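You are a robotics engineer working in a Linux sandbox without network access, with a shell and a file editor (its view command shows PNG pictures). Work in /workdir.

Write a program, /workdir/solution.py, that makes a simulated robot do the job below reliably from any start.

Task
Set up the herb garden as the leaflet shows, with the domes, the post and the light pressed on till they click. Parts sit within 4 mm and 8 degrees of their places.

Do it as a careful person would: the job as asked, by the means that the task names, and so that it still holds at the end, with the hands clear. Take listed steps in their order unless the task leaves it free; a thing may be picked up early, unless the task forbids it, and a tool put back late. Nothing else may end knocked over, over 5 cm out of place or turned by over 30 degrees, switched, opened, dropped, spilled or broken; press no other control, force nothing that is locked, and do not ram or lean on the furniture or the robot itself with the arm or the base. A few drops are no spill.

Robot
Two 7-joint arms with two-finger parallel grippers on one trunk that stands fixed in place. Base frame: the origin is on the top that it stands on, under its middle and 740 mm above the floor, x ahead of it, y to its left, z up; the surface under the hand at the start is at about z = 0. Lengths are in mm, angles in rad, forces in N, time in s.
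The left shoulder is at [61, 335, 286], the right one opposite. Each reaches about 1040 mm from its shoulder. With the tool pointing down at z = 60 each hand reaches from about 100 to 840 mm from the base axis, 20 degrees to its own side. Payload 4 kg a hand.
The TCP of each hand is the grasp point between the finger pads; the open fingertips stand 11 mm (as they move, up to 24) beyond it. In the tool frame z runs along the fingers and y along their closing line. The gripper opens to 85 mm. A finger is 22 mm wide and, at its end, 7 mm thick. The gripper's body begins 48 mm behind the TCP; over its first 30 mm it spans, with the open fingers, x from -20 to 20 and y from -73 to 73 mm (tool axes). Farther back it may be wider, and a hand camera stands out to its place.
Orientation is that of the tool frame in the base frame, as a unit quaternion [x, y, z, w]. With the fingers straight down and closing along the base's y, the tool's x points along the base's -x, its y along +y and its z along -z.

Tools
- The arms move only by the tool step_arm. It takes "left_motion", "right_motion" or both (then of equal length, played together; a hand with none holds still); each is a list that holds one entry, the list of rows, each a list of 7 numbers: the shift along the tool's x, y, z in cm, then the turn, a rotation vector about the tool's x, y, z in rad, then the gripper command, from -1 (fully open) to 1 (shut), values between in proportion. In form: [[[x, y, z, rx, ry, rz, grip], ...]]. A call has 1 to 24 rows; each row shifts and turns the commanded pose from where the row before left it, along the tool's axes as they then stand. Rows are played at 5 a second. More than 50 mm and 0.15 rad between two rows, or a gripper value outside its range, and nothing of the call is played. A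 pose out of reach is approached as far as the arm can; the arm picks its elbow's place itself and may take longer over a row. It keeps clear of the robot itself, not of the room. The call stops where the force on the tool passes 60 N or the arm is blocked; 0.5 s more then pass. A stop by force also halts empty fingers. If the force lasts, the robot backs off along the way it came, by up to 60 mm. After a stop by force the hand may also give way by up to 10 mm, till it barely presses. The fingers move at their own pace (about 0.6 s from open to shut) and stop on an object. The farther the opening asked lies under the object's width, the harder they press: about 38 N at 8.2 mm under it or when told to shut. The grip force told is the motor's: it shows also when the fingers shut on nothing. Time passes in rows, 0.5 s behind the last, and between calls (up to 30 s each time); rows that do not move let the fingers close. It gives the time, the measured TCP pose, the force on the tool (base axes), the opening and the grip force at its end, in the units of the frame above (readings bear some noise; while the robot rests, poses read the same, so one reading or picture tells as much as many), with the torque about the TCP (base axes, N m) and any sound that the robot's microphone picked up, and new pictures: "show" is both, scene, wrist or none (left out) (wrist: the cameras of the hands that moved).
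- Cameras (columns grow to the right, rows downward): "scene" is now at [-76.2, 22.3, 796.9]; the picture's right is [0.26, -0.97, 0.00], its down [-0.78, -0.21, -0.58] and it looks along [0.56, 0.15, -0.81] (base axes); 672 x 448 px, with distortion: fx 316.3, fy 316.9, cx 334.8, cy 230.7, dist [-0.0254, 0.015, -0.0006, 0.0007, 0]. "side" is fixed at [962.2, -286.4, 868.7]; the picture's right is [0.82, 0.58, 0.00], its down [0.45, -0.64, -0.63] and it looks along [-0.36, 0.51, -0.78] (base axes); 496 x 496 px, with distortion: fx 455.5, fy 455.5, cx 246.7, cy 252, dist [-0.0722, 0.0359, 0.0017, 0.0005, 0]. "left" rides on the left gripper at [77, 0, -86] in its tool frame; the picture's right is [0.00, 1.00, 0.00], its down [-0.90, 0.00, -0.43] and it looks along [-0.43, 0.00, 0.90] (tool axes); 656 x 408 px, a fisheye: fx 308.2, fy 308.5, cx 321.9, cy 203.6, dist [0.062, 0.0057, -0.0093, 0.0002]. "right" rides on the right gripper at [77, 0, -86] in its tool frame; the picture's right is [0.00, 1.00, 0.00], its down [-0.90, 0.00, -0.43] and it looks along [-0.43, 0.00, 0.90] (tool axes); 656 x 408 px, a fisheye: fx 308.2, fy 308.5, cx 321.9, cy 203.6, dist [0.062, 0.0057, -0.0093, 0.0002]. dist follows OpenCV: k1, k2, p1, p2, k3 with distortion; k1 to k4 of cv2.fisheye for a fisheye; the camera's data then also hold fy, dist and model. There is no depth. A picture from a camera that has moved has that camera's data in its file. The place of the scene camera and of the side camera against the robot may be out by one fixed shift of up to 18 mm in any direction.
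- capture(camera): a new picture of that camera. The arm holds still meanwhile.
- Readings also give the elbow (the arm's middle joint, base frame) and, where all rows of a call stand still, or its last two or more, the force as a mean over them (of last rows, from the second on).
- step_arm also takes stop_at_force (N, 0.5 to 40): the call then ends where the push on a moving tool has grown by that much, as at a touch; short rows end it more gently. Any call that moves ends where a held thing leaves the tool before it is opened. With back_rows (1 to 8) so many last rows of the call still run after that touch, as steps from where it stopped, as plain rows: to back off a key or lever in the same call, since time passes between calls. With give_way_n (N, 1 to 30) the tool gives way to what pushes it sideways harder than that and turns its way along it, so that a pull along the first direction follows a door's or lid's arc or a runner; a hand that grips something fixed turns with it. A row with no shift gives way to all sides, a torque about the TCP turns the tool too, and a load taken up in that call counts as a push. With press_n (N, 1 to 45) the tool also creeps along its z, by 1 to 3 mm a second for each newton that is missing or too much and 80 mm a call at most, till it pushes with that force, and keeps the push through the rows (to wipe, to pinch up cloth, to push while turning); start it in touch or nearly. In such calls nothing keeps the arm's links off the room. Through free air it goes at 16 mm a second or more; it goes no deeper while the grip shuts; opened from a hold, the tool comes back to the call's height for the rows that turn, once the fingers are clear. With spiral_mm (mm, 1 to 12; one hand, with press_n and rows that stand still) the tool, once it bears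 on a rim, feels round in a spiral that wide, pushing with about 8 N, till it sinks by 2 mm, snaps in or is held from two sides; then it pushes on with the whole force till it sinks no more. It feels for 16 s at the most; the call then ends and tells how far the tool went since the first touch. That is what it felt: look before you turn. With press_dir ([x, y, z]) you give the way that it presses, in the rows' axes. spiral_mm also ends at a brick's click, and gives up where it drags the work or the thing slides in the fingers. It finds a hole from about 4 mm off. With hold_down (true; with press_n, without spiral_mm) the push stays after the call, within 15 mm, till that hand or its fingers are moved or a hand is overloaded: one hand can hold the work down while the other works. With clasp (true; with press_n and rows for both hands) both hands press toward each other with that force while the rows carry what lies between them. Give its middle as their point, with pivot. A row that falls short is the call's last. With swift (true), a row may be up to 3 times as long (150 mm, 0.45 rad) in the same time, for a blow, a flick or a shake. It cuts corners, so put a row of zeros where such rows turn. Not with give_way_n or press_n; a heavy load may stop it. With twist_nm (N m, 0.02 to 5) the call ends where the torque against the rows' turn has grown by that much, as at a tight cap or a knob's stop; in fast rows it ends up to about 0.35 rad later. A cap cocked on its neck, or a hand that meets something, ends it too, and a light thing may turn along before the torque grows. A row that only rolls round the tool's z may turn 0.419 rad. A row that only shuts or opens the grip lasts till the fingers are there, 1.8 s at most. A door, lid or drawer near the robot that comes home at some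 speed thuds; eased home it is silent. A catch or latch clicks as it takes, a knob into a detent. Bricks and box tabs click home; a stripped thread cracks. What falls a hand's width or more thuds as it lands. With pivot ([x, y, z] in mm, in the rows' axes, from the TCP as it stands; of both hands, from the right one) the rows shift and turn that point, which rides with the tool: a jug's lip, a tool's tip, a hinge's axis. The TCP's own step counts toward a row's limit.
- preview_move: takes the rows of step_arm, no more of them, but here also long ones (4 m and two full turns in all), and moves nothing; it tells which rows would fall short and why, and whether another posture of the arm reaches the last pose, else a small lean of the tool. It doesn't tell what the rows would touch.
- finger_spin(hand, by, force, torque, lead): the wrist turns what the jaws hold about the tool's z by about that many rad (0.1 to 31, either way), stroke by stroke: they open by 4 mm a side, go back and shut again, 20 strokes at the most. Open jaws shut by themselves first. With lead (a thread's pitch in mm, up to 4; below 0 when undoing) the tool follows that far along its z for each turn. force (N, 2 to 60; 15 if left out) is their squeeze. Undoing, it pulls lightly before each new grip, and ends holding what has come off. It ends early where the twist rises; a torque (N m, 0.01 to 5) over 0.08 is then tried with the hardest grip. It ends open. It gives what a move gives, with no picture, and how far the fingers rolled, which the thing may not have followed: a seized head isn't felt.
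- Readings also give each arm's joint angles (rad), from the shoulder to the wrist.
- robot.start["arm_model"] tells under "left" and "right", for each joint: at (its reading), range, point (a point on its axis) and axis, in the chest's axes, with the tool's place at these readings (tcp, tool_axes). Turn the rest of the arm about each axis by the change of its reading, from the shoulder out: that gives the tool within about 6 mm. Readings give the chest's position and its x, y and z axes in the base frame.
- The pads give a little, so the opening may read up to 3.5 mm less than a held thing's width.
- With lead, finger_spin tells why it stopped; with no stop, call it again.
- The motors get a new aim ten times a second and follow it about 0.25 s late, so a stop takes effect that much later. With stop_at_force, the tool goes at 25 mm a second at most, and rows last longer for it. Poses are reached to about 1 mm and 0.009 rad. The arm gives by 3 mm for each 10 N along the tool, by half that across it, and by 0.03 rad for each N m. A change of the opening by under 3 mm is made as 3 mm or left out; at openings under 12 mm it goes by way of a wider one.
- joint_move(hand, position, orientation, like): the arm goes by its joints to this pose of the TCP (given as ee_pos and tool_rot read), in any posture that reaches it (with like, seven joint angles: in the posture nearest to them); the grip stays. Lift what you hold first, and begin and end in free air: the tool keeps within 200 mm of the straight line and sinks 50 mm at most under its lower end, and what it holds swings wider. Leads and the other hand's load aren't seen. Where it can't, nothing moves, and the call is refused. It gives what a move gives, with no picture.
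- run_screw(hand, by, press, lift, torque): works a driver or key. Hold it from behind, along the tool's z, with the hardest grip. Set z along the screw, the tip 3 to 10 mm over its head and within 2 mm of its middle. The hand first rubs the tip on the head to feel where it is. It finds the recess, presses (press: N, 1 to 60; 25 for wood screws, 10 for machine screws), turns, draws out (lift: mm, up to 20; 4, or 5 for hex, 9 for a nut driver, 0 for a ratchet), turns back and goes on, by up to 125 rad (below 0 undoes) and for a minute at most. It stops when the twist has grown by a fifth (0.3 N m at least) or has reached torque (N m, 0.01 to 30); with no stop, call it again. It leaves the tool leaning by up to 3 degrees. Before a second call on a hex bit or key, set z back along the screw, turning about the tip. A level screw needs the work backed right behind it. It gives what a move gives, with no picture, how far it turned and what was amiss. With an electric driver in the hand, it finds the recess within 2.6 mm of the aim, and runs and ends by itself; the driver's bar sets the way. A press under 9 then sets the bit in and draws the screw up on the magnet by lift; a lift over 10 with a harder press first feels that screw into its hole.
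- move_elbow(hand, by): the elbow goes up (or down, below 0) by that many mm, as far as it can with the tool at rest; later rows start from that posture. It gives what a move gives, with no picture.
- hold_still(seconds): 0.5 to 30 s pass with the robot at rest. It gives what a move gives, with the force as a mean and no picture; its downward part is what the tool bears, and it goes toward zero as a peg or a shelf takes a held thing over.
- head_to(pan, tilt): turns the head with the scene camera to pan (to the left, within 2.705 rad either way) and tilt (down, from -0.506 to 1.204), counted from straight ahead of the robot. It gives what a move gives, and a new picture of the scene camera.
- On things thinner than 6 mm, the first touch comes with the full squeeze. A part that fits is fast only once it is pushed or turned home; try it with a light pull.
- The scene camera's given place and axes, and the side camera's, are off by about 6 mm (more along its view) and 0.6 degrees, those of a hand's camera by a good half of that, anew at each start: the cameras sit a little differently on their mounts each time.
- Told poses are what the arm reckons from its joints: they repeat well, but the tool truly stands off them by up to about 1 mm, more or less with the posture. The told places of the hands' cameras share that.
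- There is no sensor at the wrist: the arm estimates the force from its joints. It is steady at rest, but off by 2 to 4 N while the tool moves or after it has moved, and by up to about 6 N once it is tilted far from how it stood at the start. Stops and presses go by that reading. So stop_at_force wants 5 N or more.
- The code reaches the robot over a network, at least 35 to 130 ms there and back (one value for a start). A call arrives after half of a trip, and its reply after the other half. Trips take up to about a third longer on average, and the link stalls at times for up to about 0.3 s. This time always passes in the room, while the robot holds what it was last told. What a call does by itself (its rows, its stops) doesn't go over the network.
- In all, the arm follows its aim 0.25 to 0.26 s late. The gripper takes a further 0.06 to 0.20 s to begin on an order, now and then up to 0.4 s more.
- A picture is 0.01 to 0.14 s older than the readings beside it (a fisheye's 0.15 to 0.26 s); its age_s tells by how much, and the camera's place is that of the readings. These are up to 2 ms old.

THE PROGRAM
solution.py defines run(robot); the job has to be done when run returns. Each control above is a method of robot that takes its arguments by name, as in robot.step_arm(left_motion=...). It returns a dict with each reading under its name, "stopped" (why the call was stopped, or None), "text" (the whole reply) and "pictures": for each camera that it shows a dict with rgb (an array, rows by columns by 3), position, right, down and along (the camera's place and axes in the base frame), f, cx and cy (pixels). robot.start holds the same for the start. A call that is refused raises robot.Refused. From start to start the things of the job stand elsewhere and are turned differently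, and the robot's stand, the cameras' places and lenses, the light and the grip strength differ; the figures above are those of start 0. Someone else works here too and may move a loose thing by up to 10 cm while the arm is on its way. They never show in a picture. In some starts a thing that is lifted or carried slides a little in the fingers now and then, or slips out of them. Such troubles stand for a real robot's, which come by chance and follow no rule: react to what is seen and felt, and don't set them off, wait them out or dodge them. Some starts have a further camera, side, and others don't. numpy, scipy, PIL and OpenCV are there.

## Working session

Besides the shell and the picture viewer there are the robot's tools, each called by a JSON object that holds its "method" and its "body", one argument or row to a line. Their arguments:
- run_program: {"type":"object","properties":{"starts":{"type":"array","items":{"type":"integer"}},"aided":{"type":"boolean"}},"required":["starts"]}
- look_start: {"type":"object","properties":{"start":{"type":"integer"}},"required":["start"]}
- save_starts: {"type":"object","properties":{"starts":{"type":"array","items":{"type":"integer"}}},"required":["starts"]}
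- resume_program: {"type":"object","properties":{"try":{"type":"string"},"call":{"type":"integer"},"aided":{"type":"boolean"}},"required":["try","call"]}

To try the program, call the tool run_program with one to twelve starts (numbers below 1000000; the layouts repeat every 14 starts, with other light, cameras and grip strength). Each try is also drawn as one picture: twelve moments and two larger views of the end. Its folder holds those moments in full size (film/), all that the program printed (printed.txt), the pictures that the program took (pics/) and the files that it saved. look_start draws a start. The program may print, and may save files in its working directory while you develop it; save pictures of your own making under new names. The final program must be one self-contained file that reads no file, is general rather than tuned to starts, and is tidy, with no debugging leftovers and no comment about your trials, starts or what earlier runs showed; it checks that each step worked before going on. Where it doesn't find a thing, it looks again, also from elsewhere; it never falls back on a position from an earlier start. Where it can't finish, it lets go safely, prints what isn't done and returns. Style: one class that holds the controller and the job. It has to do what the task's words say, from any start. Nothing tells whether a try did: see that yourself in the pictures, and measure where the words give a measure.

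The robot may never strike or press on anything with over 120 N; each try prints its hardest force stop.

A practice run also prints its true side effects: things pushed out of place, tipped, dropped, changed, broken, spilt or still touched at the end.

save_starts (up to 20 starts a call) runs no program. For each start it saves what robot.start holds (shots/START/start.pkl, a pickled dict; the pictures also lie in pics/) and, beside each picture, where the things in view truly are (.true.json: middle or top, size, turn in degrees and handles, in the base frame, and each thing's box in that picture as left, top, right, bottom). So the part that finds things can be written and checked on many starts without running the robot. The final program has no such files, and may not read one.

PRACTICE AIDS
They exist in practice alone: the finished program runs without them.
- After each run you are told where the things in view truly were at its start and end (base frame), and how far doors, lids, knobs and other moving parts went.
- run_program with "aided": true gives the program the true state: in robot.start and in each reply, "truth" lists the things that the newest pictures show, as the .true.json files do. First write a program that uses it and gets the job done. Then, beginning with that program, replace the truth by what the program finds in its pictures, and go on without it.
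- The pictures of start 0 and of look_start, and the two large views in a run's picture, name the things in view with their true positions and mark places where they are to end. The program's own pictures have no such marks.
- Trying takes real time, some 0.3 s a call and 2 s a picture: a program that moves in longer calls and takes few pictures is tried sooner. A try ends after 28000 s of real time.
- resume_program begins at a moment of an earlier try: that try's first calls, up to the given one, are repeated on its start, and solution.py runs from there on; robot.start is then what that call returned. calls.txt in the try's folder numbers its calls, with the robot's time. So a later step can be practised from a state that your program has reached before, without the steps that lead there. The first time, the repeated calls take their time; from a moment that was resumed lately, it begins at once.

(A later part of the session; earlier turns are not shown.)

{"method": "run_program", "body": {
  "starts": [132,133,134,137,138,139,140],
  "aided": true
}}

```text
start 132: the program ran to its end; ended at 870 s after 303 calls; force stops 0; side effects: none; picture: runs/055_start132/film.png
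truly, at the start (base frame, mm): herb garden tank middle [586.0, 164.0, 39.0], turned -80.0 degrees; grow deck middle [791.0, 199.0, 22.0], turned 76.0 degrees; grow basket middle [453.0, 327.0, 19.0], turned 38.0 degrees; peat plug middle [212.0, 332.0, 38.0], turned -5.0 degrees; grow basket middle [364.0, 207.0, 36.0], turned 178.0 degrees; peat plug middle [218.0, 281.0, 38.0], turned 135.0 degrees; grow basket middle [456.0, 119.0, 20.0], turned -126.0 degrees; peat plug middle [343.0, 142.0, 38.0], turned -16.0 degrees; grow dome middle [275.0, 368.0, 22.0], turned -148.0 degrees; grow dome middle [225.0, 212.0, 25.0], turned 178.0 degrees; grow dome middle [222.0, 122.0, 25.0], turned 178.0 degrees; lamp post middle [167.0, 213.0, 24.0], turned -2.0 degrees; grow light middle [990.0, 143.0, 21.0], turned -74.0 degrees; herb garden leaflet middle [574.0, -103.0, 133.0], turned 179.0 degrees; herb garden parts board middle [270.0, 210.0, 12.0], turned 178.0 degrees
truly, at the end (base frame, mm): herb garden tank middle [586.0, 164.0, 39.0], turned -80.0 degrees; grow deck middle [600.0, 165.0, 88.0], turned 97.0 degrees; grow basket middle [453.0, 327.0, 19.0], turned 38.0 degrees; peat plug middle [212.0, 332.0, 38.0], turned -5.0 degrees; grow basket middle [364.0, 207.0, 36.0], turned 178.0 degrees; peat plug middle [218.0, 281.0, 38.0], turned 135.0 degrees; grow basket middle [456.0, 119.0, 20.0], turned -126.0 degrees; peat plug middle [343.0, 142.0, 38.0], turned -16.0 degrees; grow dome middle [275.0, 368.0, 22.0], turned -148.0 degrees; grow dome middle [225.0, 212.0, 25.0], turned 178.0 degrees; grow dome middle [222.0, 122.0, 25.0], turned 178.0 degrees; lamp post middle [167.0, 213.0, 24.0], turned -2.0 degrees; grow light middle [990.0, 143.0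, 21.0], turned -74.0 degrees; herb garden leaflet middle [574.0, -103.0, 133.0], turned 179.0 degrees
Setback: dropped for practice
Stopping: not found: deck
Not done: deck, basket, basket, basket, plug, plug, plug, dome, dome, dome, post, light | sim 870 real 2876

start 133: the program ran to its end; ended at 1370 s after 762 calls; force stops 0; side effects: none; picture: runs/055_start133/film.png
truly, at the start (base frame, mm): herb garden tank middle [591.0, 218.0, 39.0], turned 99.0 degrees; grow deck middle [812.0, 189.0, 22.0], turned -78.0 degrees; grow basket middle [384.0, 300.0, 36.0], turned 100.0 degrees; peat plug middle [231.0, 289.0, 38.0], turned -8.0 degrees; grow basket middle [394.0, 222.0, 36.0], turned 141.0 degrees; peat plug middle [305.0, 197.0, 38.0], turned 175.0 degrees; grow basket middle [371.0, 145.0, 36.0], turned 170.0 degrees; peat plug middle [316.0, 362.0, 28.0], turned -108.0 degrees; grow dome middle [194.0, 365.0, 23.0], turned 137.0 degrees; grow dome middle [235.0, 176.0, 25.0], turned -77.0 degrees; grow dome middle [145.0, 59.0, 20.0], turned 104.0 degrees; lamp post middle [180.0, 209.0, 24.0], turned -5.0 degrees; grow light middle [1012.0, 204.0, 23.0], turned 132.0 degrees; herb garden leaflet middle [517.0, -100.0, 133.0], turned 178.0 degrees; herb garden parts board middle [283.0, 199.0, 12.0], turned 175.0 degrees
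truly, at the end (base frame, mm): herb garden tank middle [591.0, 218.0, 39.0], turned 99.0 degrees; grow deck middle [606.0, 220.0, 84.0], turned -81.0 degrees; grow basket middle [594.0, 305.0, 69.0], turned 59.0 degrees; peat plug middle [594.0, 306.0, 74.0], turned -81.0 degrees; grow basket middle [605.0, 220.0, 69.0], turned 68.0 degrees; peat plug middle [618.0, 138.0, 74.0], turned -179.0 degrees; grow basket middle [618.0, 137.0, 69.0], turned 151.0 degrees; peat plug middle [604.0, 220.0, 74.0], turned -147.0 degrees; grow dome middle [605.0, 220.0, 101.0], turned 8.0 degrees; grow dome middle [594.0, 305.0, 101.0], turned 42.0 degrees; grow dome middle [618.0, 137.0, 101.0], turned 123.0 degrees; lamp post middle [535.0, 209.0, 150.0], turned 99.0 degrees; grow light middle [576.0, 216.0, 242.0], turned 99.0 degrees; herb garden leaflet middle [517.0, -100.0, 133.0], turned 178.0 degrees
Setback: dropped for practice
Setback: the fingers missed the light
Setback: moved: basket
Setback: dropped for practice
Setback: dropped for practice
Setback: the tank has shifted
Setback: the tank has shifted
Setback: the tank has shifted
The herb garden is set up. | sim 1370 real 2644

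start 134: the program ran to its end; ended at 1017 s after 581 calls; force stops 0; side effects: none; picture: runs/055_start134/film.png
truly, at the start (base frame, mm): herb garden tank middle [558.0, 177.0, 39.0], turned -83.0 degrees; grow deck middle [821.0, 218.0, 22.0], turned -91.0 degrees; grow basket middle [352.0, 302.0, 36.0], turned 71.0 degrees; peat plug middle [187.0, 364.0, 28.0], turned -5.0 degrees; grow basket middle [369.0, 202.0, 36.0], turned -180.0 degrees; peat plug middle [297.0, 202.0, 38.0], turned -180.0 degrees; grow basket middle [394.0, 104.0, 36.0], turned -120.0 degrees; peat plug middle [327.0, 120.0, 38.0], turned 179.0 degrees; grow dome middle [248.0, 329.0, 25.0], turned 20.0 degrees; grow dome middle [229.0, 202.0, 25.0], turned -180.0 degrees; grow dome middle [229.0, 112.0, 25.0], turned -180.0 degrees; lamp post middle [171.0, 202.0, 24.0], turned 0.0 degrees; grow light middle [1027.0, 222.0, 21.0], turned -165.0 degrees; herb garden leaflet middle [587.0, -88.0, 133.0], turned -178.0 degrees; herb garden parts board middle [275.0, 202.0, 12.0], turned -180.0 degrees
truly, at the end (base frame, mm): herb garden tank middle [558.0, 177.0, 39.0], turned -83.0 degrees; grow deck middle [542.0, 175.0, 84.0], turned -83.0 degrees; grow basket middle [532.0, 260.0, 69.0], turned 30.0 degrees; peat plug middle [542.0, 175.0, 74.0], turned 65.0 degrees; grow basket middle [554.0, 91.0, 69.0], turned 153.0 degrees; peat plug middle [532.0, 260.0, 74.0], turned -159.0 degrees; grow basket middle [543.0, 176.0, 69.0], turned -137.0 degrees; peat plug middle [553.0, 90.0, 74.0], turned -163.0 degrees; grow dome middle [532.0, 260.0, 101.0], turned -42.0 degrees; grow dome middle [543.0, 176.0, 101.0], turned 162.0 degrees; grow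 dome middle [554.0, 91.0, 101.0], turned 148.0 degrees; lamp post middle [614.0, 184.0, 150.0], turned -83.0 degrees; grow light middle [572.0, 179.0, 241.0], turned -83.0 degrees; herb garden leaflet middle [587.0, -88.0, 133.0], turned -178.0 degrees
Setback: dropped for practice
Setback: moved: dome
Setback: dropped for practice
Setback: dropped for practice
The herb garden is set up. | sim 1017 real 2300

start 137: the program ran to its end; ended at 1794 s after 979 calls; force stops 0; side effects: none; picture: runs/055_start137/film.png
truly, at the start (base frame, mm): herb garden tank middle [607.0, 170.0, 39.0], turned 87.0 degrees; grow deck middle [800.0, 183.0, 22.0], turned 86.0 degrees; grow basket middle [300.0, 376.0, 19.0], turned 139.0 degrees; peat plug middle [158.0, 323.0, 38.0], turned 15.0 degrees; grow basket middle [396.0, 220.0, 36.0], turned -14.0 degrees; peat plug middle [221.0, 174.0, 38.0], turned 26.0 degrees; grow basket middle [393.0, 139.0, 36.0], turned 78.0 degrees; peat plug middle [302.0, 103.0, 38.0], turned -179.0 degrees; grow dome middle [229.0, 282.0, 25.0], turned -179.0 degrees; grow dome middle [401.0, 348.0, 20.0], turned 24.0 degrees; grow dome middle [234.0, 102.0, 25.0], turned -179.0 degrees; lamp post middle [173.0, 190.0, 24.0], turned 1.0 degrees; grow light middle [1018.0, 182.0, 19.0], turned -28.0 degrees; herb garden leaflet middle [619.0, -95.0, 133.0], turned -176.0 degrees; herb garden parts board middle [277.0, 193.0, 12.0], turned -179.0 degrees
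truly, at the end (base frame, mm): herb garden tank middle [549.0, 249.0, 39.0], turned 84.0 degrees; grow deck middle [565.0, 247.0, 84.0], turned 84.0 degrees; grow basket middle [555.0, 161.0, 69.0], turned -68.0 degrees; peat plug middle [564.0, 248.0, 74.0], turned -94.0 degrees; grow basket middle [575.0, 330.0, 69.0], turned 56.0 degrees; peat plug middle [574.0, 331.0, 74.0], turned 70.0 degrees; grow basket middle [564.0, 247.0, 69.0], turned 47.0 degrees; peat plug middle [554.0, 162.0, 74.0], turned -152.0 degrees; grow dome middle [575.0, 330.0, 101.0], turned -88.0 degrees; grow dome middle [555.0, 161.0, 101.0], turned -107.0 degrees; grow dome middle [564.0, 247.0, 101.0], turned 135.0 degrees; lamp post middle [493.0, 255.0, 150.0], turned 83.0 degrees; grow light middle [760.0, 251.0, 21.0], turned -161.0 degrees; herb garden leaflet middle [619.0, -95.0, 133.0], turned -176.0 degrees
Setback: dropped for practice
Setback: moved: tank
Setback: dropped for practice
Setback: dropped for practice
Setback: the light doesn't go in
Setback: the light doesn't go in
Setback: the light doesn't go in
Setback: the light doesn't go in
Not done: light | sim 1794 real 2966

start 138: the program ran to its end; ended at 3000 s after 1598 calls; force stops 0; side effects: herb post was dropped, not set down; herb light was dropped, not set down; picture: runs/055_start138/film.png
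truly, at the start (base frame, mm): herb garden tank middle [575.0, 172.0, 39.0], turned 180.0 degrees; grow deck middle [807.0, 215.0, 22.0], turned -95.0 degrees; grow basket middle [360.0, 273.0, 36.0], turned 72.0 degrees; peat plug middle [435.0, 376.0, 12.0], turned 139.0 degrees; grow basket middle [369.0, 202.0, 36.0], turned -180.0 degrees; peat plug middle [297.0, 202.0, 38.0], turned -180.0 degrees; grow basket middle [393.0, 109.0, 36.0], turned -14.0 degrees; peat plug middle [297.0, 112.0, 38.0], turned -180.0 degrees; grow dome middle [248.0, 349.0, 25.0], turned 89.0 degrees; grow dome middle [160.0, 43.0, 21.0], turned -162.0 degrees; grow dome middle [229.0, 112.0, 25.0], turned -180.0 degrees; lamp post middle [171.0, 202.0, 24.0], turned 0.0 degrees; grow light middle [1024.0, 210.0, 21.0], turned -168.0 degrees; herb garden leaflet middle [599.0, -94.0, 133.0], turned -178.0 degrees; herb garden parts board middle [275.0, 202.0, 12.0], turned -180.0 degrees
truly, at the end (base frame, mm): herb garden tank middle [575.0, 172.0, 39.0], turned 180.0 degrees; grow deck middle [575.0, 188.0, 84.0], turned 180.0 degrees; grow basket middle [490.0, 187.0, 69.0], turned 50.0 degrees; peat plug middle [659.0, 189.0, 74.0], turned 1.0 degrees; grow basket middle [659.0, 188.0, 69.0], turned 180.0 degrees; peat plug middle [489.0, 188.0, 74.0], turned 171.0 degrees; grow basket middle [576.0, 187.0, 69.0], turned 4.0 degrees; peat plug middle [576.0, 186.0, 74.0], turned -149.0 degrees; grow dome middle [490.0, 187.0, 101.0], turned 75.0 degrees; grow dome middle [659.0, 188.0, 101.0], turned -68.0 degrees; grow dome middle [576.0, 187.0, 101.0], turned -134.0 degrees; lamp post middle [575.0, 115.0, 150.0], turned 180.0 degrees; grow light middle [522.0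, 2.0, 48.0], turned 176.0 degrees; herb garden leaflet middle [599.0, -96.0, 133.0], turned -178.0 degrees
Setback: dropped for practice
Setback: dropped for practice
Setback: moved: post
Setback: the post is turned otherwise
Setback: the post is turned otherwise
Setback: the post is turned otherwise
Setback: the post is turned otherwise
Setback: dropped for practice
Not done: light | sim 3000 real 4484

start 139: the program ran to its end; ended at 1149 s after 667 calls; force stops 0; side effects: herb post was dropped, not set down; herb deck was dropped, not set down; herb light was dropped, not set down; picture: runs/055_start139/film.png
truly, at the start (base frame, mm): herb garden tank middle [583.0, 170.0, 39.0], turned 75.0 degrees; grow deck middle [856.0, 198.0, 22.0], turned -89.0 degrees; grow basket middle [368.0, 282.0, 36.0], turned 35.0 degrees; peat plug middle [272.0, 319.0, 38.0], turned -168.0 degrees; grow basket middle [352.0, 193.0, 36.0], turned -179.0 degrees; peat plug middle [238.0, 241.0, 38.0], turned 69.0 degrees; grow basket middle [354.0, 103.0, 36.0], turned -179.0 degrees; peat plug middle [282.0, 102.0, 38.0], turned -179.0 degrees; grow dome middle [220.0, 158.0, 25.0], turned -50.0 degrees; grow dome middle [154.0, 355.0, 21.0], turned 160.0 degrees; grow dome middle [192.0, 34.0, 23.0], turned 13.0 degrees; lamp post middle [154.0, 190.0, 24.0], turned 1.0 degrees; grow light middle [1008.0, 201.0, 21.0], turned -89.0 degrees; herb garden leaflet middle [601.0, -101.0, 133.0], turned -179.0 degrees; herb garden parts board middle [258.0, 191.0, 12.0], turned -179.0 degrees
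truly, at the end (base frame, mm): herb garden tank middle [584.0, 170.0, 39.0], turned 75.0 degrees; grow deck middle [600.0, 166.0, 84.0], turned -105.0 degrees; grow basket middle [600.0, 166.0, 69.0], turned -30.0 degrees; peat plug middle [622.0, 247.0, 74.0], turned 115.0 degrees; grow basket middle [577.0, 84.0, 69.0], turned 133.0 degrees; peat plug middle [576.0, 86.0, 74.0], turned 164.0 degrees; grow basket middle [622.0, 247.0, 69.0], turned -98.0 degrees; peat plug middle [600.0, 166.0, 74.0], turned -142.0 degrees; grow dome middle [622.0, 247.0, 101.0], turned -121.0 degrees; grow dome middle [600.0, 166.0, 101.0], turned 9.0 degrees; grow dome middle [577.0, 84.0, 101.0], turned -10.0 degrees; lamp post middle [529.0, 184.0, 150.0], turned 75.0 degrees; grow light middle [569.0, 173.0, 242.0], turned 74.0 degrees; herb garden leaflet middle [601.0, -101.0, 133.0], turned -179.0 degrees
Setback: dropped for practice
Setback: stopped in row 4 (left hand): the arm was blocked; the commanded pose is now the measured one
Setback: stopped in row 10 (left hand): the held thing left the tool; the commanded pose is now the measured o
Setback: dropped for practice
Setback: dropped for practice
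The herb garden is set up. | sim 1149 real 2427

start 140: the program ran to its end; ended at 2366 s after 1244 calls; force stops 0; side effects: none; picture: runs/055_start140/film.png
truly, at the start (base frame, mm): herb garden tank middle [552.0, 225.0, 39.0], turned -87.0 degrees; grow deck middle [743.0, 197.0, 22.0], turned -90.0 degrees; grow basket middle [229.0, 276.0, 36.0], turned 82.0 degrees; peat plug middle [422.0, 280.0, 12.0], turned 127.0 degrees; grow basket middle [357.0, 200.0, 36.0], turned 180.0 degrees; peat plug middle [393.0, 364.0, 28.0], turned 73.0 degrees; grow basket middle [372.0, 127.0, 36.0], turned 44.0 degrees; peat plug middle [284.0, 111.0, 38.0], turned 180.0 degrees; grow dome middle [284.0, 346.0, 25.0], turned 97.0 degrees; grow dome middle [217.0, 201.0, 25.0], turned 180.0 degrees; grow dome middle [216.0, 111.0, 25.0], turned 180.0 degrees; lamp post middle [159.0, 201.0, 24.0], turned 0.0 degrees; grow light middle [958.0, 198.0, 21.0], turned 4.0 degrees; herb garden leaflet middle [594.0, -105.0, 133.0], turned 172.0 degrees; herb garden parts board middle [263.0, 201.0, 12.0], turned 180.0 degrees
truly, at the end (base frame, mm): herb garden tank middle [552.0, 227.0, 39.0], turned -87.0 degrees; grow deck middle [536.0, 226.0, 84.0], turned -88.0 degrees; grow basket middle [534.0, 310.0, 69.0], turned 154.0 degrees; peat plug middle [535.0, 310.0, 74.0], turned 130.0 degrees; grow basket middle [536.0, 225.0, 69.0], turned 148.0 degrees; peat plug middle [536.0, 226.0, 74.0], turned -16.0 degrees; grow basket middle [540.0, 141.0, 69.0], turned 3.0 degrees; peat plug middle [541.0, 141.0, 74.0], turned 128.0 degrees; grow dome middle [536.0, 225.0, 101.0], turned 62.0 degrees; grow dome middle [534.0, 310.0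, 101.0], turned -59.0 degrees; grow dome middle [540.0, 141.0, 101.0], turned 128.0 degrees; lamp post middle [609.0, 230.0, 150.0], turned -87.0 degrees; grow light middle [752.0, 111.0, 21.0], turned 87.0 degrees; herb garden leaflet middle [594.0, -105.0, 133.0], turned 172.0 degrees
Setback: dropped for practice
Setback: stopped in row 4 (left hand): the held thing left the tool; the commanded pose is now the measured on
Setback: the fingers missed the deck
Setback: moved: post
Setback: dropped for practice
Setback: dropped for practice
Setback: the arm fell short of its pose
Setback: the light doesn't go in
Not done: light | sim 2366 real 3911
```

```bash
cd /workdir; for s in 137 140; do echo "== $s"; n=$(grep -n "DROP" runs/055_start$s/log.txt | tail -1 | cut -d: -f1); sed -n "$((n-12)),$((n+62))p" runs/055_start$s/log.txt | cut -c1-200; done
```

```text
== 137
 917.0        heard: snap ['post', 'dome', 'dome', 'dome']
 918.8      {'press_n': 30} off [ 2.1 -1.1 -0.5] F [-4.2 -2.8 28.7] w 12.8  
 920.2      {'press_n': 3} off [ 1.3 -2.8 -0.4] F [ 1.1 -4.1  2.4] w 12.8  
 924.5   follow v128 True agree 0.83->0.83/246 moved [ 0.4 -0.4 -0.6] 0.0 garden
 924.5   follow v128 True agree 0.84->0.84/39 moved [ 0.4 -0.3 -0.5] 0.1 post at [492.2 253.9 148.4] tilt 0.1 yaw 83.3 | err [-0.5 -0.4 -1.6] true tilt 0 yaw 83
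 924.5 choose 0.9s cost 0.2 
 942.7   follow v131 True agree 0.83->0.83/567 moved [ 0.1 -0.3 -0.4] 0.1 tank at [548.9 247.7  38.6] tilt 0.0 yaw 83.4 | err [ 0.2 -0.6 -0.4] true tilt 0 yaw 84
 942.7 post top [491.6 254.7 249. ] -> [492.1 254.7 248.8] post at [492.  254.5 149.3] tilt 0.1 yaw 83.5 | err [-0.7  0.1 -0.7] true tilt 0 yaw 83
 942.7 FETCH light at [800.3 269.4  21. ] tilt 0.2 yaw 62.7 | err [-0.4 -0.9 -0. ] true tilt 0 yaw 63 grip at [ 0.  73.5 27.3] lean 0 head -27 w 38.0
 953.6   follow v132 True agree 0.93->0.96/126 moved [ 0.1  0.9 -0.1] 0.3 light at [800.3 270.3  20.9] tilt 0.2 yaw 63.0 | err [-0.4 -0.1 -0.1] true tilt 0 yaw 63
 956.9   follow v133 True agree 0.95->0.96/128 moved [-0.4  0.  -0.1] 0.1 light at [800.  270.3  20.8] tilt 0.2 yaw 63.0 | err [-0.7 -0.1 -0.3] true tilt 0 yaw 63
 963.2   in hand v134 agree 0.88/90 w 38.0 [0.6 0.1 0. ] [-0.4 -0.3 -0.3] light at [800.6 269.8  65.8] tilt 1.0 yaw 63.4 | err [-0.1 -0.5 -0.3] true tilt 0 yaw 63
 966.5 DROP at [580.3 267.  313.4] 0.6680182409353908
 966.5        heard: thud, thud ['post', 'dome', 'dome', 'dome']
Setback: dropped for practice
 995.4   follow v138 False agree 0.25->0.25/397 moved [0. 0. 0.] 0.0 light at [534.6 249.8 242.8] tilt 0.1 yaw 83.5 | err [-245.1   20.5  221.7] true tilt 180 yaw 71
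 995.4   follow v138 False agree 0.32->0.32/250 moved [0. 0. 0.] 0.0 light at [623.4 257.  297.3] tilt 0.4 yaw 76.7 | err [-156.3   27.7  276.3] true tilt 180 yaw 71
 995.4 find_missing 4 views up to v138 True ['light at [779.4 229.8  20.7] tilt 1.1 yaw -109.3 | err [-0.3  0.4 -0.4] true tilt 180 yaw 71']
 995.4 choose 8.1s cost 6.5 spot
 995.4 FETCH light at [779.4 229.8  20.7] tilt 1.1 yaw -109.3 | err [-0.3  0.4 -0.4] true tilt 180 yaw 71 grip at [42.  -0.  23.2] lean 1 head 71 w 54.0
1033.2   follow v139 True agree 0.91->0.92/104 moved [-0.2 -0.6  0.1] 0.2 light at [779.2 229.2  20.8] tilt 1.1 yaw -109.2 | err [-0.5 -0.1 -0.3] true tilt 180 yaw 71
1036.4   follow v140 True agree 0.91->0.91/104 moved [-0.1 -0.1  0.1] 0.2 light at [779.1 229.1  20.8] tilt 1.1 yaw -109.3 | err [-0.6 -0.2 -0.2] true tilt 180 yaw 71
1044.9   in hand v141 agree 0.84/80 w 52.0 [-0.3  0.4 -0.5] [0.1 0.1 0.1] light at [779.6 228.5  65. ] tilt 0.9 yaw -109.7 | err [-0.1 -0.8 -0. ] true tilt 180 yaw 70
1044.9 SETDOWN [777.7 274.6  10. ] 161
1052.9   in hand v142 agree 0.81/80 w 52.0 [-0.   0.  -0.1] [0.2 0.4 0.1] light at [767.8 245.1  66. ] tilt 0.9 yaw 161.6 | err [-0.9 -0.2 -0.1] true tilt 179 yaw -18
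1056.2      {'stop_at_force': 5} [738.7 288.   33.5] F [-0.5 -0.2  2.4] w 52.0  
1061.8   follow v143 True agree 0.91->0.91/104 moved [-0.3  0.2  0. ] 0.2 light at [767.8 245.1  21. ] tilt 0.2 yaw 161.1 | err [-0.9 -0.2 -0. ] true tilt 180 yaw -19
1061.8 choose 0.8s cost 0.8 
1080.6   follow v146 True agree 0.83->0.83/509 moved [ 0.1  0.2 -0.3] 0.0 tank at [549.  247.9  38.3] tilt 0.0 yaw 83.4 | err [ 0.3 -0.5 -0.7] true tilt 0 yaw 84
1080.6 post top [492.1 254.7 248.8] -> [492.2 254.6 248.6] post at [492.1 254.5 149.1] tilt 0.1 yaw 82.6 | err [-0.6  0.2 -1. ] true tilt 0 yaw 83
1080.6 FETCH light at [767.8 245.1  21. ] tilt 0.2 yaw 161.1 | err [-0.9 -0.2 -0. ] true tilt 180 yaw -19 grip at [ 0.  73.5 27.3] lean 0 head 71 w 38.0
1090.5   follow v147 True agree 0.92->0.94/126 moved [0.5 0.1 0.1] 0.1 light at [768.3 245.2  21.1] tilt 0.2 yaw 161.2 | err [-0.4 -0.2  0.1] true tilt 180 yaw -19
1093.9   follow v148 True agree 0.92->0.93/121 moved [ 0.1 -0.4  0.1] 0.0 light at [768.4 244.8  21.2] tilt 0.1 yaw 161.2 | err [-0.3 -0.6  0.1] true tilt 180 yaw -19
1099.9   in hand v149 agree 0.83/92 w 38.0 [ 1.   0.1 -0.2] [-0.9 -0.8 -0.4] light at [768.8 245.4  65.1] tilt 1.1 yaw 161.6 | err [0.1 0.1 0.1] true tilt 180 yaw -18
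1099.9 INSERT light 11 lean 1 head -8
1106.2   in hand v150 agree 0.68/94 w 38.0 [-0.  -0.2 -0.2] [ 0.6  0.8 -0.3] light at [535.8 249.4 283.7] tilt 0.8 yaw 83.1 | err [0.1 0.  0.7] true tilt 179 yaw -97
1106.2   follow v150 None agree 0.00->0.00/0 moved [0. 0. 0.] 0.0 garden
1109.2      {'stop_at_force': 7} off [ 0.5  0.3 19.1] F [ 0.2 -0.3  0.7] w 38.0 stopped in row 4 (left hand): the force on the tool changed by as much as was asked; the c 
1111.4      {'press_n': 10} off [ 0.8  0.2 19. ] F [-1.7  0.  10.1] w 38.0  
1128.2      {'press_n': 12, 'spiral_mm': 4} off [ 0.7  0.1 19. ] F [-2.7 -2.7  6.2] w 38.0  
1129.6      {'press_n': 3} off [ 1.   0.6 19. ] F [-0.2 -1.6  0.3] w 38.0  
Setback: the light doesn't go in
1149.7   follow v153 True agree 0.77->0.77/107 moved [-0.1 -0.4  0. ] 0.1 tank at [548.9 247.5  38.3] tilt 0.0 yaw 83.5 | err [ 0.2 -0.9 -0.7] true tilt 0 yaw 84
1149.7 garden tank 0.53/7 deck 0.87/36 post 0.76/27 basket 0.53/6 plug 0.00/0 dome 0.00/0 basket 0.00/0 plug 0.00/0 dome 0.72/10 basket 0.39/7 plug 0.00/0 dome 0.74/14
1149.7 INSERT light 11 lean 0 head -8
1157.1   in hand v154 agree 0.69/91 w 38.0 [-0.1 -0.1  0. ] [-0.2 -0.1  0.1] light at [534.2 249.  282.3] tilt 0.4 yaw 82.8 | err [-0.5 -0.3  1.3] true tilt 179 yaw -98
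1157.1   follow v154 None agree 0.00->0.00/0 moved [0. 0. 0.] 0.0 garden
1160.1      {'stop_at_force': 7} off [ 0.7 -0.4 19. ] F [-0.1  0.1  2.1] w 38.0 stopped in row 4 (left hand): the force on the tool changed by as much as was asked; the c 
1162.3      {'press_n': 10} off [ 0.9 -0.4 19. ] F [-0.4  0.1  7.4] w 38.0  
1179.1      {'press_n': 12, 'spiral_mm': 4} off [ 1.8  0.4 19. ] F [-4.1 -2.5  6.6] w 38.0  
1180.5      {'press_n': 3} off [ 1.7  1.5 19.1] F [-1.9 -1.8  1.1] w 38.0  
Setback: the light doesn't go in
1200.7   follow v157 True agree 0.77->0.78/105 moved [-0.2  0.3  0. ] 0.1 tank at [548.7 247.8  38.3] tilt 0.0 yaw 83.4 | err [-0.  -0.5 -0.7] true tilt 0 yaw 84
1200.7 garden tank 0.57/7 deck 0.89/35 post 0.76/28 basket 0.52/6 plug 0.00/0 dome 0.00/0 basket 0.00/0 plug 0.00/0 dome 0.74/9 basket 0.41/7 plug 0.00/0 dome 0.71/13
1200.7 SETDOWN [814.  233.3  10. ] 53
1215.8   in hand v158 agree 0.87/92 w 38.0 [ 0.2 -0.2  0.2] [-0.2 -0.6  0.2] light at [789.1 252.9  64.1] tilt 0.5 yaw 53.3 | err [ 0.4 -0.5  0.1] true tilt 179 yaw -127
1220.0      {'stop_at_force': 5} [754.5 276.9  37.7] F [-0.3  1.5  1.7] w 38.0 stopped in row 4 (left hand): the force on the tool changed by as much as was asked; the c 
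1247.7   follow v162 False agree 0.25->0.25/238 moved [0. 0. 0.] 0.0 light at [534.3 249.  242.5] tilt 0.1 yaw 82.7 | err [-255.4   -1.3  221.5] true tilt 180 yaw -127
1247.7   follow v162 True agree 0.75->0.84/295 moved [ 0.7 -0.2  1.3] 0.7 light at [789.9 250.7  22. ] tilt 0.5 yaw 53.0 | err [0.2 0.4 0.9] true tilt 180 yaw -127
1247.7 find_missing 4 views up to v162 True ['light at [790.4 250.4  21. ] tilt 0.0 yaw 52.9 | err [ 0.7  0.1 -0. ] true tilt 180 yaw -127']
1247.7 choose 0.4s cost 8.6 
1264.2   follow v165 True agree 0.82->0.82/511 moved [-0.   0.3 -0. ] 0.0 tank at [548.7 248.1  38.3] tilt 0.0 yaw 83.4 | err [-0.  -0.2 -0.7] true tilt 0 yaw 84
1264.2 post top [491.9 254.5 248.6] -> [492.1 254.7 248.6] post at [491.9 254.6 149.1] tilt 0.1 yaw 82.7 | err [-0.8  0.3 -1. ] true tilt 0 yaw 83
1264.2 FETCH light at [790.4 250.4  21. ] tilt 0.0 yaw 52.9 | err [ 0.7  0.1 -0. ] true tilt 180 yaw -127 grip at [ 0.  85.2 29.7] lean 30 head -37 w 38.0
1270.8   follow v166 True agree 0.89->0.90/137 moved [-0.4 -0.3  0.1] 0.1 light at [789.9 250.1  21.1] tilt 0.0 yaw 52.9 | err [ 0.2 -0.2  0.1] true tilt 180 yaw -127
1274.0   follow v167 True agree 0.91->0.92/142 moved [-0.1  0.   0.1] 0.0 light at [789.8 250.1  21.2] tilt 0.0 yaw 52.9 | err [ 0.1 -0.2  0.2] true tilt 180 yaw -127
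1282.0   in hand v168 agree 0.89/134 w 38.0 [ 0.7 -0.2 -0.6] [ 0.  -0.4 -0.3] light at [790.6 250.3  65.3] tilt 0.7 yaw 53.2 | err [-0.1 -0.1  1.3] true tilt 180 yaw -127
1282.0 INSERT light 11 lean 30 head -8
1287.9   in hand v169 agree 0.71/133 w 38.0 [ 0.4  0.2 -0. ] [ 0.3 -0.5  0. ] light at [534.5 249.7 281.6] tilt 1.0 yaw 82.7 | err [0.8 0.3 0.5] true tilt 180 yaw -97
1287.9   follow v169 True agree 0.78->0.81/108 moved [ 1.1 -0.1  0.1] 0.1 garden
1291.0      {'stop_at_force': 7} off [ 1.4 -0.7 19.9] F [ 0.3 -0.1  1.4] w 38.0 stopped in row 3 (left hand): the force on the tool changed by as much as was asked; the c 
1293.2      {'press_n': 10} off [ 1.9 -0.9 19.9] F [-0.8  0.1  8.2] w 38.0  
1310.1      {'press_n': 12, 'spiral_mm': 4} off [ 2.1 -0.9 19.8] F [-1.3 -0.8  6.2] w 38.0  
1311.5      {'press_n': 3} off [ 1.6 -0.1 19.9] F [ 0.5 -0.1  1.8] w 38.0  
Setback: the light doesn't go in
== 140
1059.2        heard: snap ['post', 'dome', 'dome', 'dome']
1061.0      {'press_n': 30} off [2.6 0.  3.2] F [-4.9  1.  29. ] w 12.8  
1062.4      {'press_n': 3} off [ 1.8 -0.1  3.2] F [-0.5  0.5  1.7] w 12.8  
1066.2   follow v145 True agree 0.78->0.77/228 moved [-0.7 -0.3 -0.5] 0.0 garden
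1066.2   follow v145 True agree 0.77->0.87/37 moved [ 0.1  0.2 -0.5] 0.5 post at [606.6 229.7 148.5] tilt 0.4 yaw -86.7 | err [ 0.8 -0.1 -1.5] true tilt 0 yaw -86
1066.2 choose 1.2s cost 1.4 
1081.6   follow v148 True agree 0.79->0.80/491 moved [-0.1 -0.3 -0.9] 0.0 tank at [549.3 226.4  38.1] tilt 0.0 yaw -86.4 | err [ 0.5 -0.5 -0.9] true tilt 0 yaw -87
1081.6 post top [606.7 230.2 249. ] -> [606.7 229.9 248.4] post at [606.8 229.9 148.9] tilt 0.0 yaw -86.3 | err [ 0.9  0.  -1.1] true tilt 0 yaw -86
1081.6 FETCH light at [751.3 200.8  20.8] tilt 0.1 yaw -94.8 | err [ 0.4 -1.1 -0.2] true tilt 0 yaw -94 grip at [-0.  69.4 28.9] lean 10 head -5 w 38.0
1090.4   follow v149 True agree 0.85->0.87/82 moved [ 0.5 -0.3 -0.1] 0.5 light at [751.7 200.7  20.8] tilt 0.1 yaw -94.3 | err [ 0.9 -1.2 -0.2] true tilt 0 yaw -94
1093.6   follow v150 True agree 0.75->0.77/61 moved [-0.5  0.  -0. ] 0.1 light at [751.3 200.8  20.8] tilt 0.1 yaw -94.2 | err [ 0.4 -1.1 -0.3] true tilt 0 yaw -94
1102.9   in hand v151 agree 0.73/32 w 38.0 [-0.3 -0.1  0.2] [ 0.2 -0.6  0.3] light at [751.2 201.3  65.5] tilt 0.6 yaw -94.4 | err [ 0.4 -0.6 -0.5] true tilt 1 yaw -95
1106.3 DROP at [697.6 211.5 316.7] 0.4902371991298332
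1106.3        heard: thud, thud ['post', 'dome', 'dome', 'dome']
Setback: dropped for practice
1140.6   follow v155 False agree 0.27->0.27/379 moved [0. 0. 0.] 0.0 light at [564.  227.1 242.4] tilt 0.0 yaw -86.3 | err [-264.8   48.2  221.4] true tilt 180 yaw -132
1140.6   follow v155 False agree 0.22->0.22/300 moved [0. 0. 0.] 0.0 light at [658.4 213.5 297.7] tilt 0.3 yaw -90.3 | err [-170.5   34.7  276.6] true tilt 180 yaw -132
1140.6 find_missing 4 views up to v155 True ['light at [829.3 177.9  20.4] tilt 1.3 yaw 48.0 | err [ 0.5 -1.  -0.7] true tilt 180 yaw -132']
1140.6 choose 0.7s cost 11.0 
1187.2   follow v158 True agree 0.81->0.80/522 moved [-0.2  0.3 -0.5] 0.0 tank at [549.2 226.7  37.6] tilt 0.0 yaw -86.4 | err [ 0.3 -0.2 -1.5] true tilt 0 yaw -87
1187.2 post top [606.7 229.9 248.4] -> [606.8 229.7 247.8] post at [606.7 230.  148.3] tilt 0.2 yaw -86.3 | err [ 0.8  0.1 -1.7] true tilt 0 yaw -86
1187.2 FETCH light at [829.3 177.9  20.4] tilt 1.3 yaw 48.0 | err [ 0.5 -1.  -0.7] true tilt 180 yaw -132 grip at [-0.  77.6 28.9] lean 11 head 138 w 38.0
Setback: the arm fell short of its pose
1199.2 choose 0.3s cost 19.1 
1217.5   follow v161 True agree 0.80->0.80/530 moved [ 0.1  0.2 -0.3] 0.0 tank at [549.2 226.8  37.3] tilt 0.1 yaw -86.3 | err [ 0.4 -0.1 -1.7] true tilt 0 yaw -87
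1217.5 post top [606.8 229.7 247.8] -> [606.8 229.9 247.6] post at [606.7 230.1 148.1] tilt 0.1 yaw -86.5 | err [ 0.9  0.3 -1.9] true tilt 0 yaw -86
1217.5 FETCH light at [829.3 177.9  20.4] tilt 1.3 yaw 48.0 | err [ 0.5 -1.  -0.7] true tilt 180 yaw -132 grip at [-0.  77.6 28.9] lean 11 head 138 w 38.0
1226.8   follow v162 True agree 0.77->0.83/81 moved [ 0.9 -1.  -0.2] 0.3 light at [830.3 177.   20.3] tilt 1.1 yaw 47.8 | err [ 1.5 -1.9 -0.7] true tilt 180 yaw -132
1229.9   follow v163 True agree 0.84->0.85/66 moved [ 0.1  0.1 -0.2] 0.3 light at [830.5 177.1  20.2] tilt 0.9 yaw 47.6 | err [ 1.7 -1.8 -0.8] true tilt 180 yaw -132
1236.0   in hand v164 agree 0.76/39 w 38.0 [-0.1 -0.  -0.2] [ 0.2  0.2 -0. ] light at [829.5 176.5  64.9] tilt 0.6 yaw 47.5 | err [ 1.7 -2.4 -1.1] true tilt 180 yaw -132
1236.0 INSERT light 11 lean 10 head 4
1245.0   in hand v165 agree 0.60/38 w 38.0 [ 0.3 -0.  -0.1] [ 0.2 -0.3  0.3] light at [564.6 228.6 282.5] tilt 0.2 yaw -86.9 | err [-1.2 -0.2 -0.5] true tilt 179 yaw 94
1245.0   follow v165 True agree 0.79->0.81/254 moved [-0.5  0.  -0. ] 0.2 garden
1251.2      {'stop_at_force': 7} off [-0.6  0.3 18.5] F [-0.5  0.3 -0.6] w 38.0 stopped in row 4 (left hand): the force on the tool changed by as much as was asked; the c 
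1253.4      {'press_n': 10} off [-1.3 -0.2 18.4] F [0.6 0.6 8.6] w 38.0  
1270.2      {'press_n': 12, 'spiral_mm': 4} off [-0.5  0.3 18.3] F [-4.8 -2.5  7.5] w 38.0  
1271.6      {'press_n': 3} off [ 0.3  1.4 18.4] F [-3.1 -2.9  0.5] w 38.0  
Setback: the light doesn't go in
1292.9   follow v168 True agree 0.79->0.80/724 moved [ 0.1 -0.3  0. ] 0.1 tank at [549.4 226.5  37.3] tilt 0.1 yaw -86.2 | err [ 0.5 -0.4 -1.7] true tilt 0 yaw -87
1292.9 garden tank 0.73/138 deck 0.92/215 post 0.80/104 basket 0.71/35 plug 0.00/0 dome 0.76/53 basket 0.71/40 plug 0.00/0 dome 0.67/50 basket 0.68/30 plug 0.00/0 dome 0.76/59
1292.9 INSERT light 11 lean 10 head 4
1301.7   in hand v169 agree 0.60/37 w 38.0 [-0.2 -0.  -0.1] [0.1 1.7 0.1] light at [564.4 227.  281.1] tilt 1.5 yaw -86.2 | err [-0.5  0.1  0.1] true tilt 177 yaw 94
1301.7   follow v169 True agree 0.79->0.82/255 moved [-0.8  0.1 -0.1] 0.1 garden
1306.0      {'stop_at_force': 7} off [-0.6  0.3 18.7] F [-0.8  0.9  0.8] w 38.0 stopped in row 3 (left hand): the force on the tool changed by as much as was asked; the c 
1308.2      {'press_n': 10} off [-0.4  0.2 18.7] F [-1.3  0.9  8.1] w 38.0  
1325.0      {'press_n': 12, 'spiral_mm': 4} off [-0.3 -0.1 18.6] F [-0.5 -0.6  6.2] w 38.0  
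1326.4      {'press_n': 3} off [-0.2  0.  18.7] F [ 0.2 -0.8  2. ] w 38.0  
Setback: the light doesn't go in
1347.0   follow v172 True agree 0.78->0.78/722 moved [ 0.2 -0.2  0. ] 0.1 tank at [549.6 226.3  37.3] tilt 0.1 yaw -86.1 | err [-0.3 -0.6 -1.7] true tilt 0 yaw -87
1347.0 garden tank 0.74/136 deck 0.91/215 post 0.80/103 basket 0.68/35 plug 0.00/0 dome 0.76/53 basket 0.65/40 plug 0.00/0 dome 0.68/51 basket 0.67/29 plug 0.00/0 dome 0.60/59
1347.0 SETDOWN [735.  296.1  10. ] 165
1357.7   in hand v173 agree 0.69/37 w 38.0 [-2.6  0.1  1. ] [-0.9  3.9 -0.6] light at [725.9 267.6  62.2] tilt 4.4 yaw 166.1 | err [ 1.   1.7 -0.9] true tilt 175 yaw -14
1361.1      {'stop_at_force': 5} [716.6 218.5  37.8] F [-0.2  1.7  0.1] w 38.0  
1389.4   follow v177 False agree 0.30->0.30/378 moved [0. 0. 0.] 0.0 light at [564.4 226.8 241.6] tilt 0.2 yaw -86.3 | err [-163.5  -38.1  220.6] true tilt 180 yaw -15
1389.4   follow v177 True agree 0.65->0.89/302 moved [ 0.1 -2.2  0.3] 0.1 light at [728.2 264.6  21.3] tilt 0.1 yaw 165.5 | err [ 0.4 -0.3  0.3] true tilt 180 yaw -15
1389.4 find_missing 4 views up to v177 True ['light at [728.3 264.6  21. ] tilt 0.0 yaw 165.5 | err [ 0.4 -0.3 -0. ] true tilt 180 yaw -15']
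1389.4 choose 0.4s cost 5.0 
1407.1   follow v180 True agree 0.80->0.79/532 moved [-0.4  0.3 -0.1] 0.2 tank at [549.2 226.6  37.2] tilt 0.1 yaw -86.4 | err [-0.6 -0.3 -1.8] true tilt 0 yaw -87
1407.1 post top [607.1 229.5 247.6] -> [607.  230.1 247.4] post at [606.8 230.1 147.9] tilt 0.1 yaw -86.3 | err [ 0.9  0.2 -2.1] true tilt 0 yaw -86
1407.1 FETCH light at [728.3 264.6  21. ] tilt 0.0 yaw 165.5 | err [ 0.4 -0.3 -0. ] true tilt 180 yaw -15 grip at [-0.  61.8 29.7] lean 30 head -104 w 38.0
1416.5   follow v181 True agree 0.93->0.94/66 moved [-0.3 -0.  -0. ] 0.0 light at [728.  264.6  21. ] tilt 0.0 yaw 165.5 | err [ 0.1 -0.3 -0. ] true tilt 180 yaw -15
1419.8   follow v182 True agree 0.87->0.88/47 moved [0.1 0.3 0. ] 0.1 light at [728.  264.9  21. ] tilt 0.0 yaw 165.4 | err [ 0.1  0.  -0. ] true tilt 180 yaw -15
1425.3   in hand v183 agree 0.74/26 w 38.0 [ 0.6 -0.1  0.3] [0.2 0.2 0.4] light at [728.  264.2  65.2] tilt 0.5 yaw 165.2 | err [ 1.2 -0.7 -0.8] true tilt 180 yaw -15
1425.3 INSERT light 11 lean 30 head 4
1434.8   in hand v184 agree 0.73/26 w 38.0 [0.3 0.  0.1] [ 0.1  0.1 -0.4] light at [565.  227.5 281.4] tilt 0.3 yaw -86.2 | err [ 1.2 -0.4  0.4] true tilt 179 yaw 94
1434.8   follow v184 None agree 0.84->0.84/22 moved [0. 0. 0.] 0.0 garden
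1437.4      {'stop_at_force': 7} off [ 0.3 -0.3 20. ] F [ 1.1  0.8 -1.6] w 38.0 stopped in row 4 (left hand): the force on the tool changed by as much as was asked; the c 
1439.6      {'press_n': 10} off [ 1.1 -0.3 19.9] F [-1.7  0.6  8.9] w 38.0  
1456.4      {'press_n': 12, 'spiral_mm': 4} off [ 1.4 -1.  19.9] F [-0.8 -2.4  7.2] w 38.0  
1457.8      {'press_n': 3} off [ 1.1 -0.4 20. ] F [ 2.9 -1.8  2.1] w 38.0  
Setback: the light doesn't go in
1482.4   follow v187 True agree 0.74->0.77/717 moved [ 0.7 -0.   0. ] 0.0 tank at [549.9 226.6  37.2] tilt 0.1 yaw -86.3 | err [ 0.1 -0.3 -1.8] true tilt 0 yaw -87
1482.4 garden tank 0.76/118 deck 0.92/228 post 0.73/91 basket 0.69/41 plug 0.00/0 dome 0.71/43 basket 0.54/43 plug 0.00/0 dome 0.66/62 basket 0.70/26 plug 0.00/0 dome 0.63/64
1482.4 INSERT light 11 lean 30 head 4
1487.6   in hand v188 agree 0.68/25 w 38.0 [-0.1 -0.2  0.1] [0.3 0.  0.4] light at [565.5 228.5 281.4] tilt 0.7 yaw -86.6 | err [ 0.6 -0.4  3.3] true tilt 176 yaw 93
```

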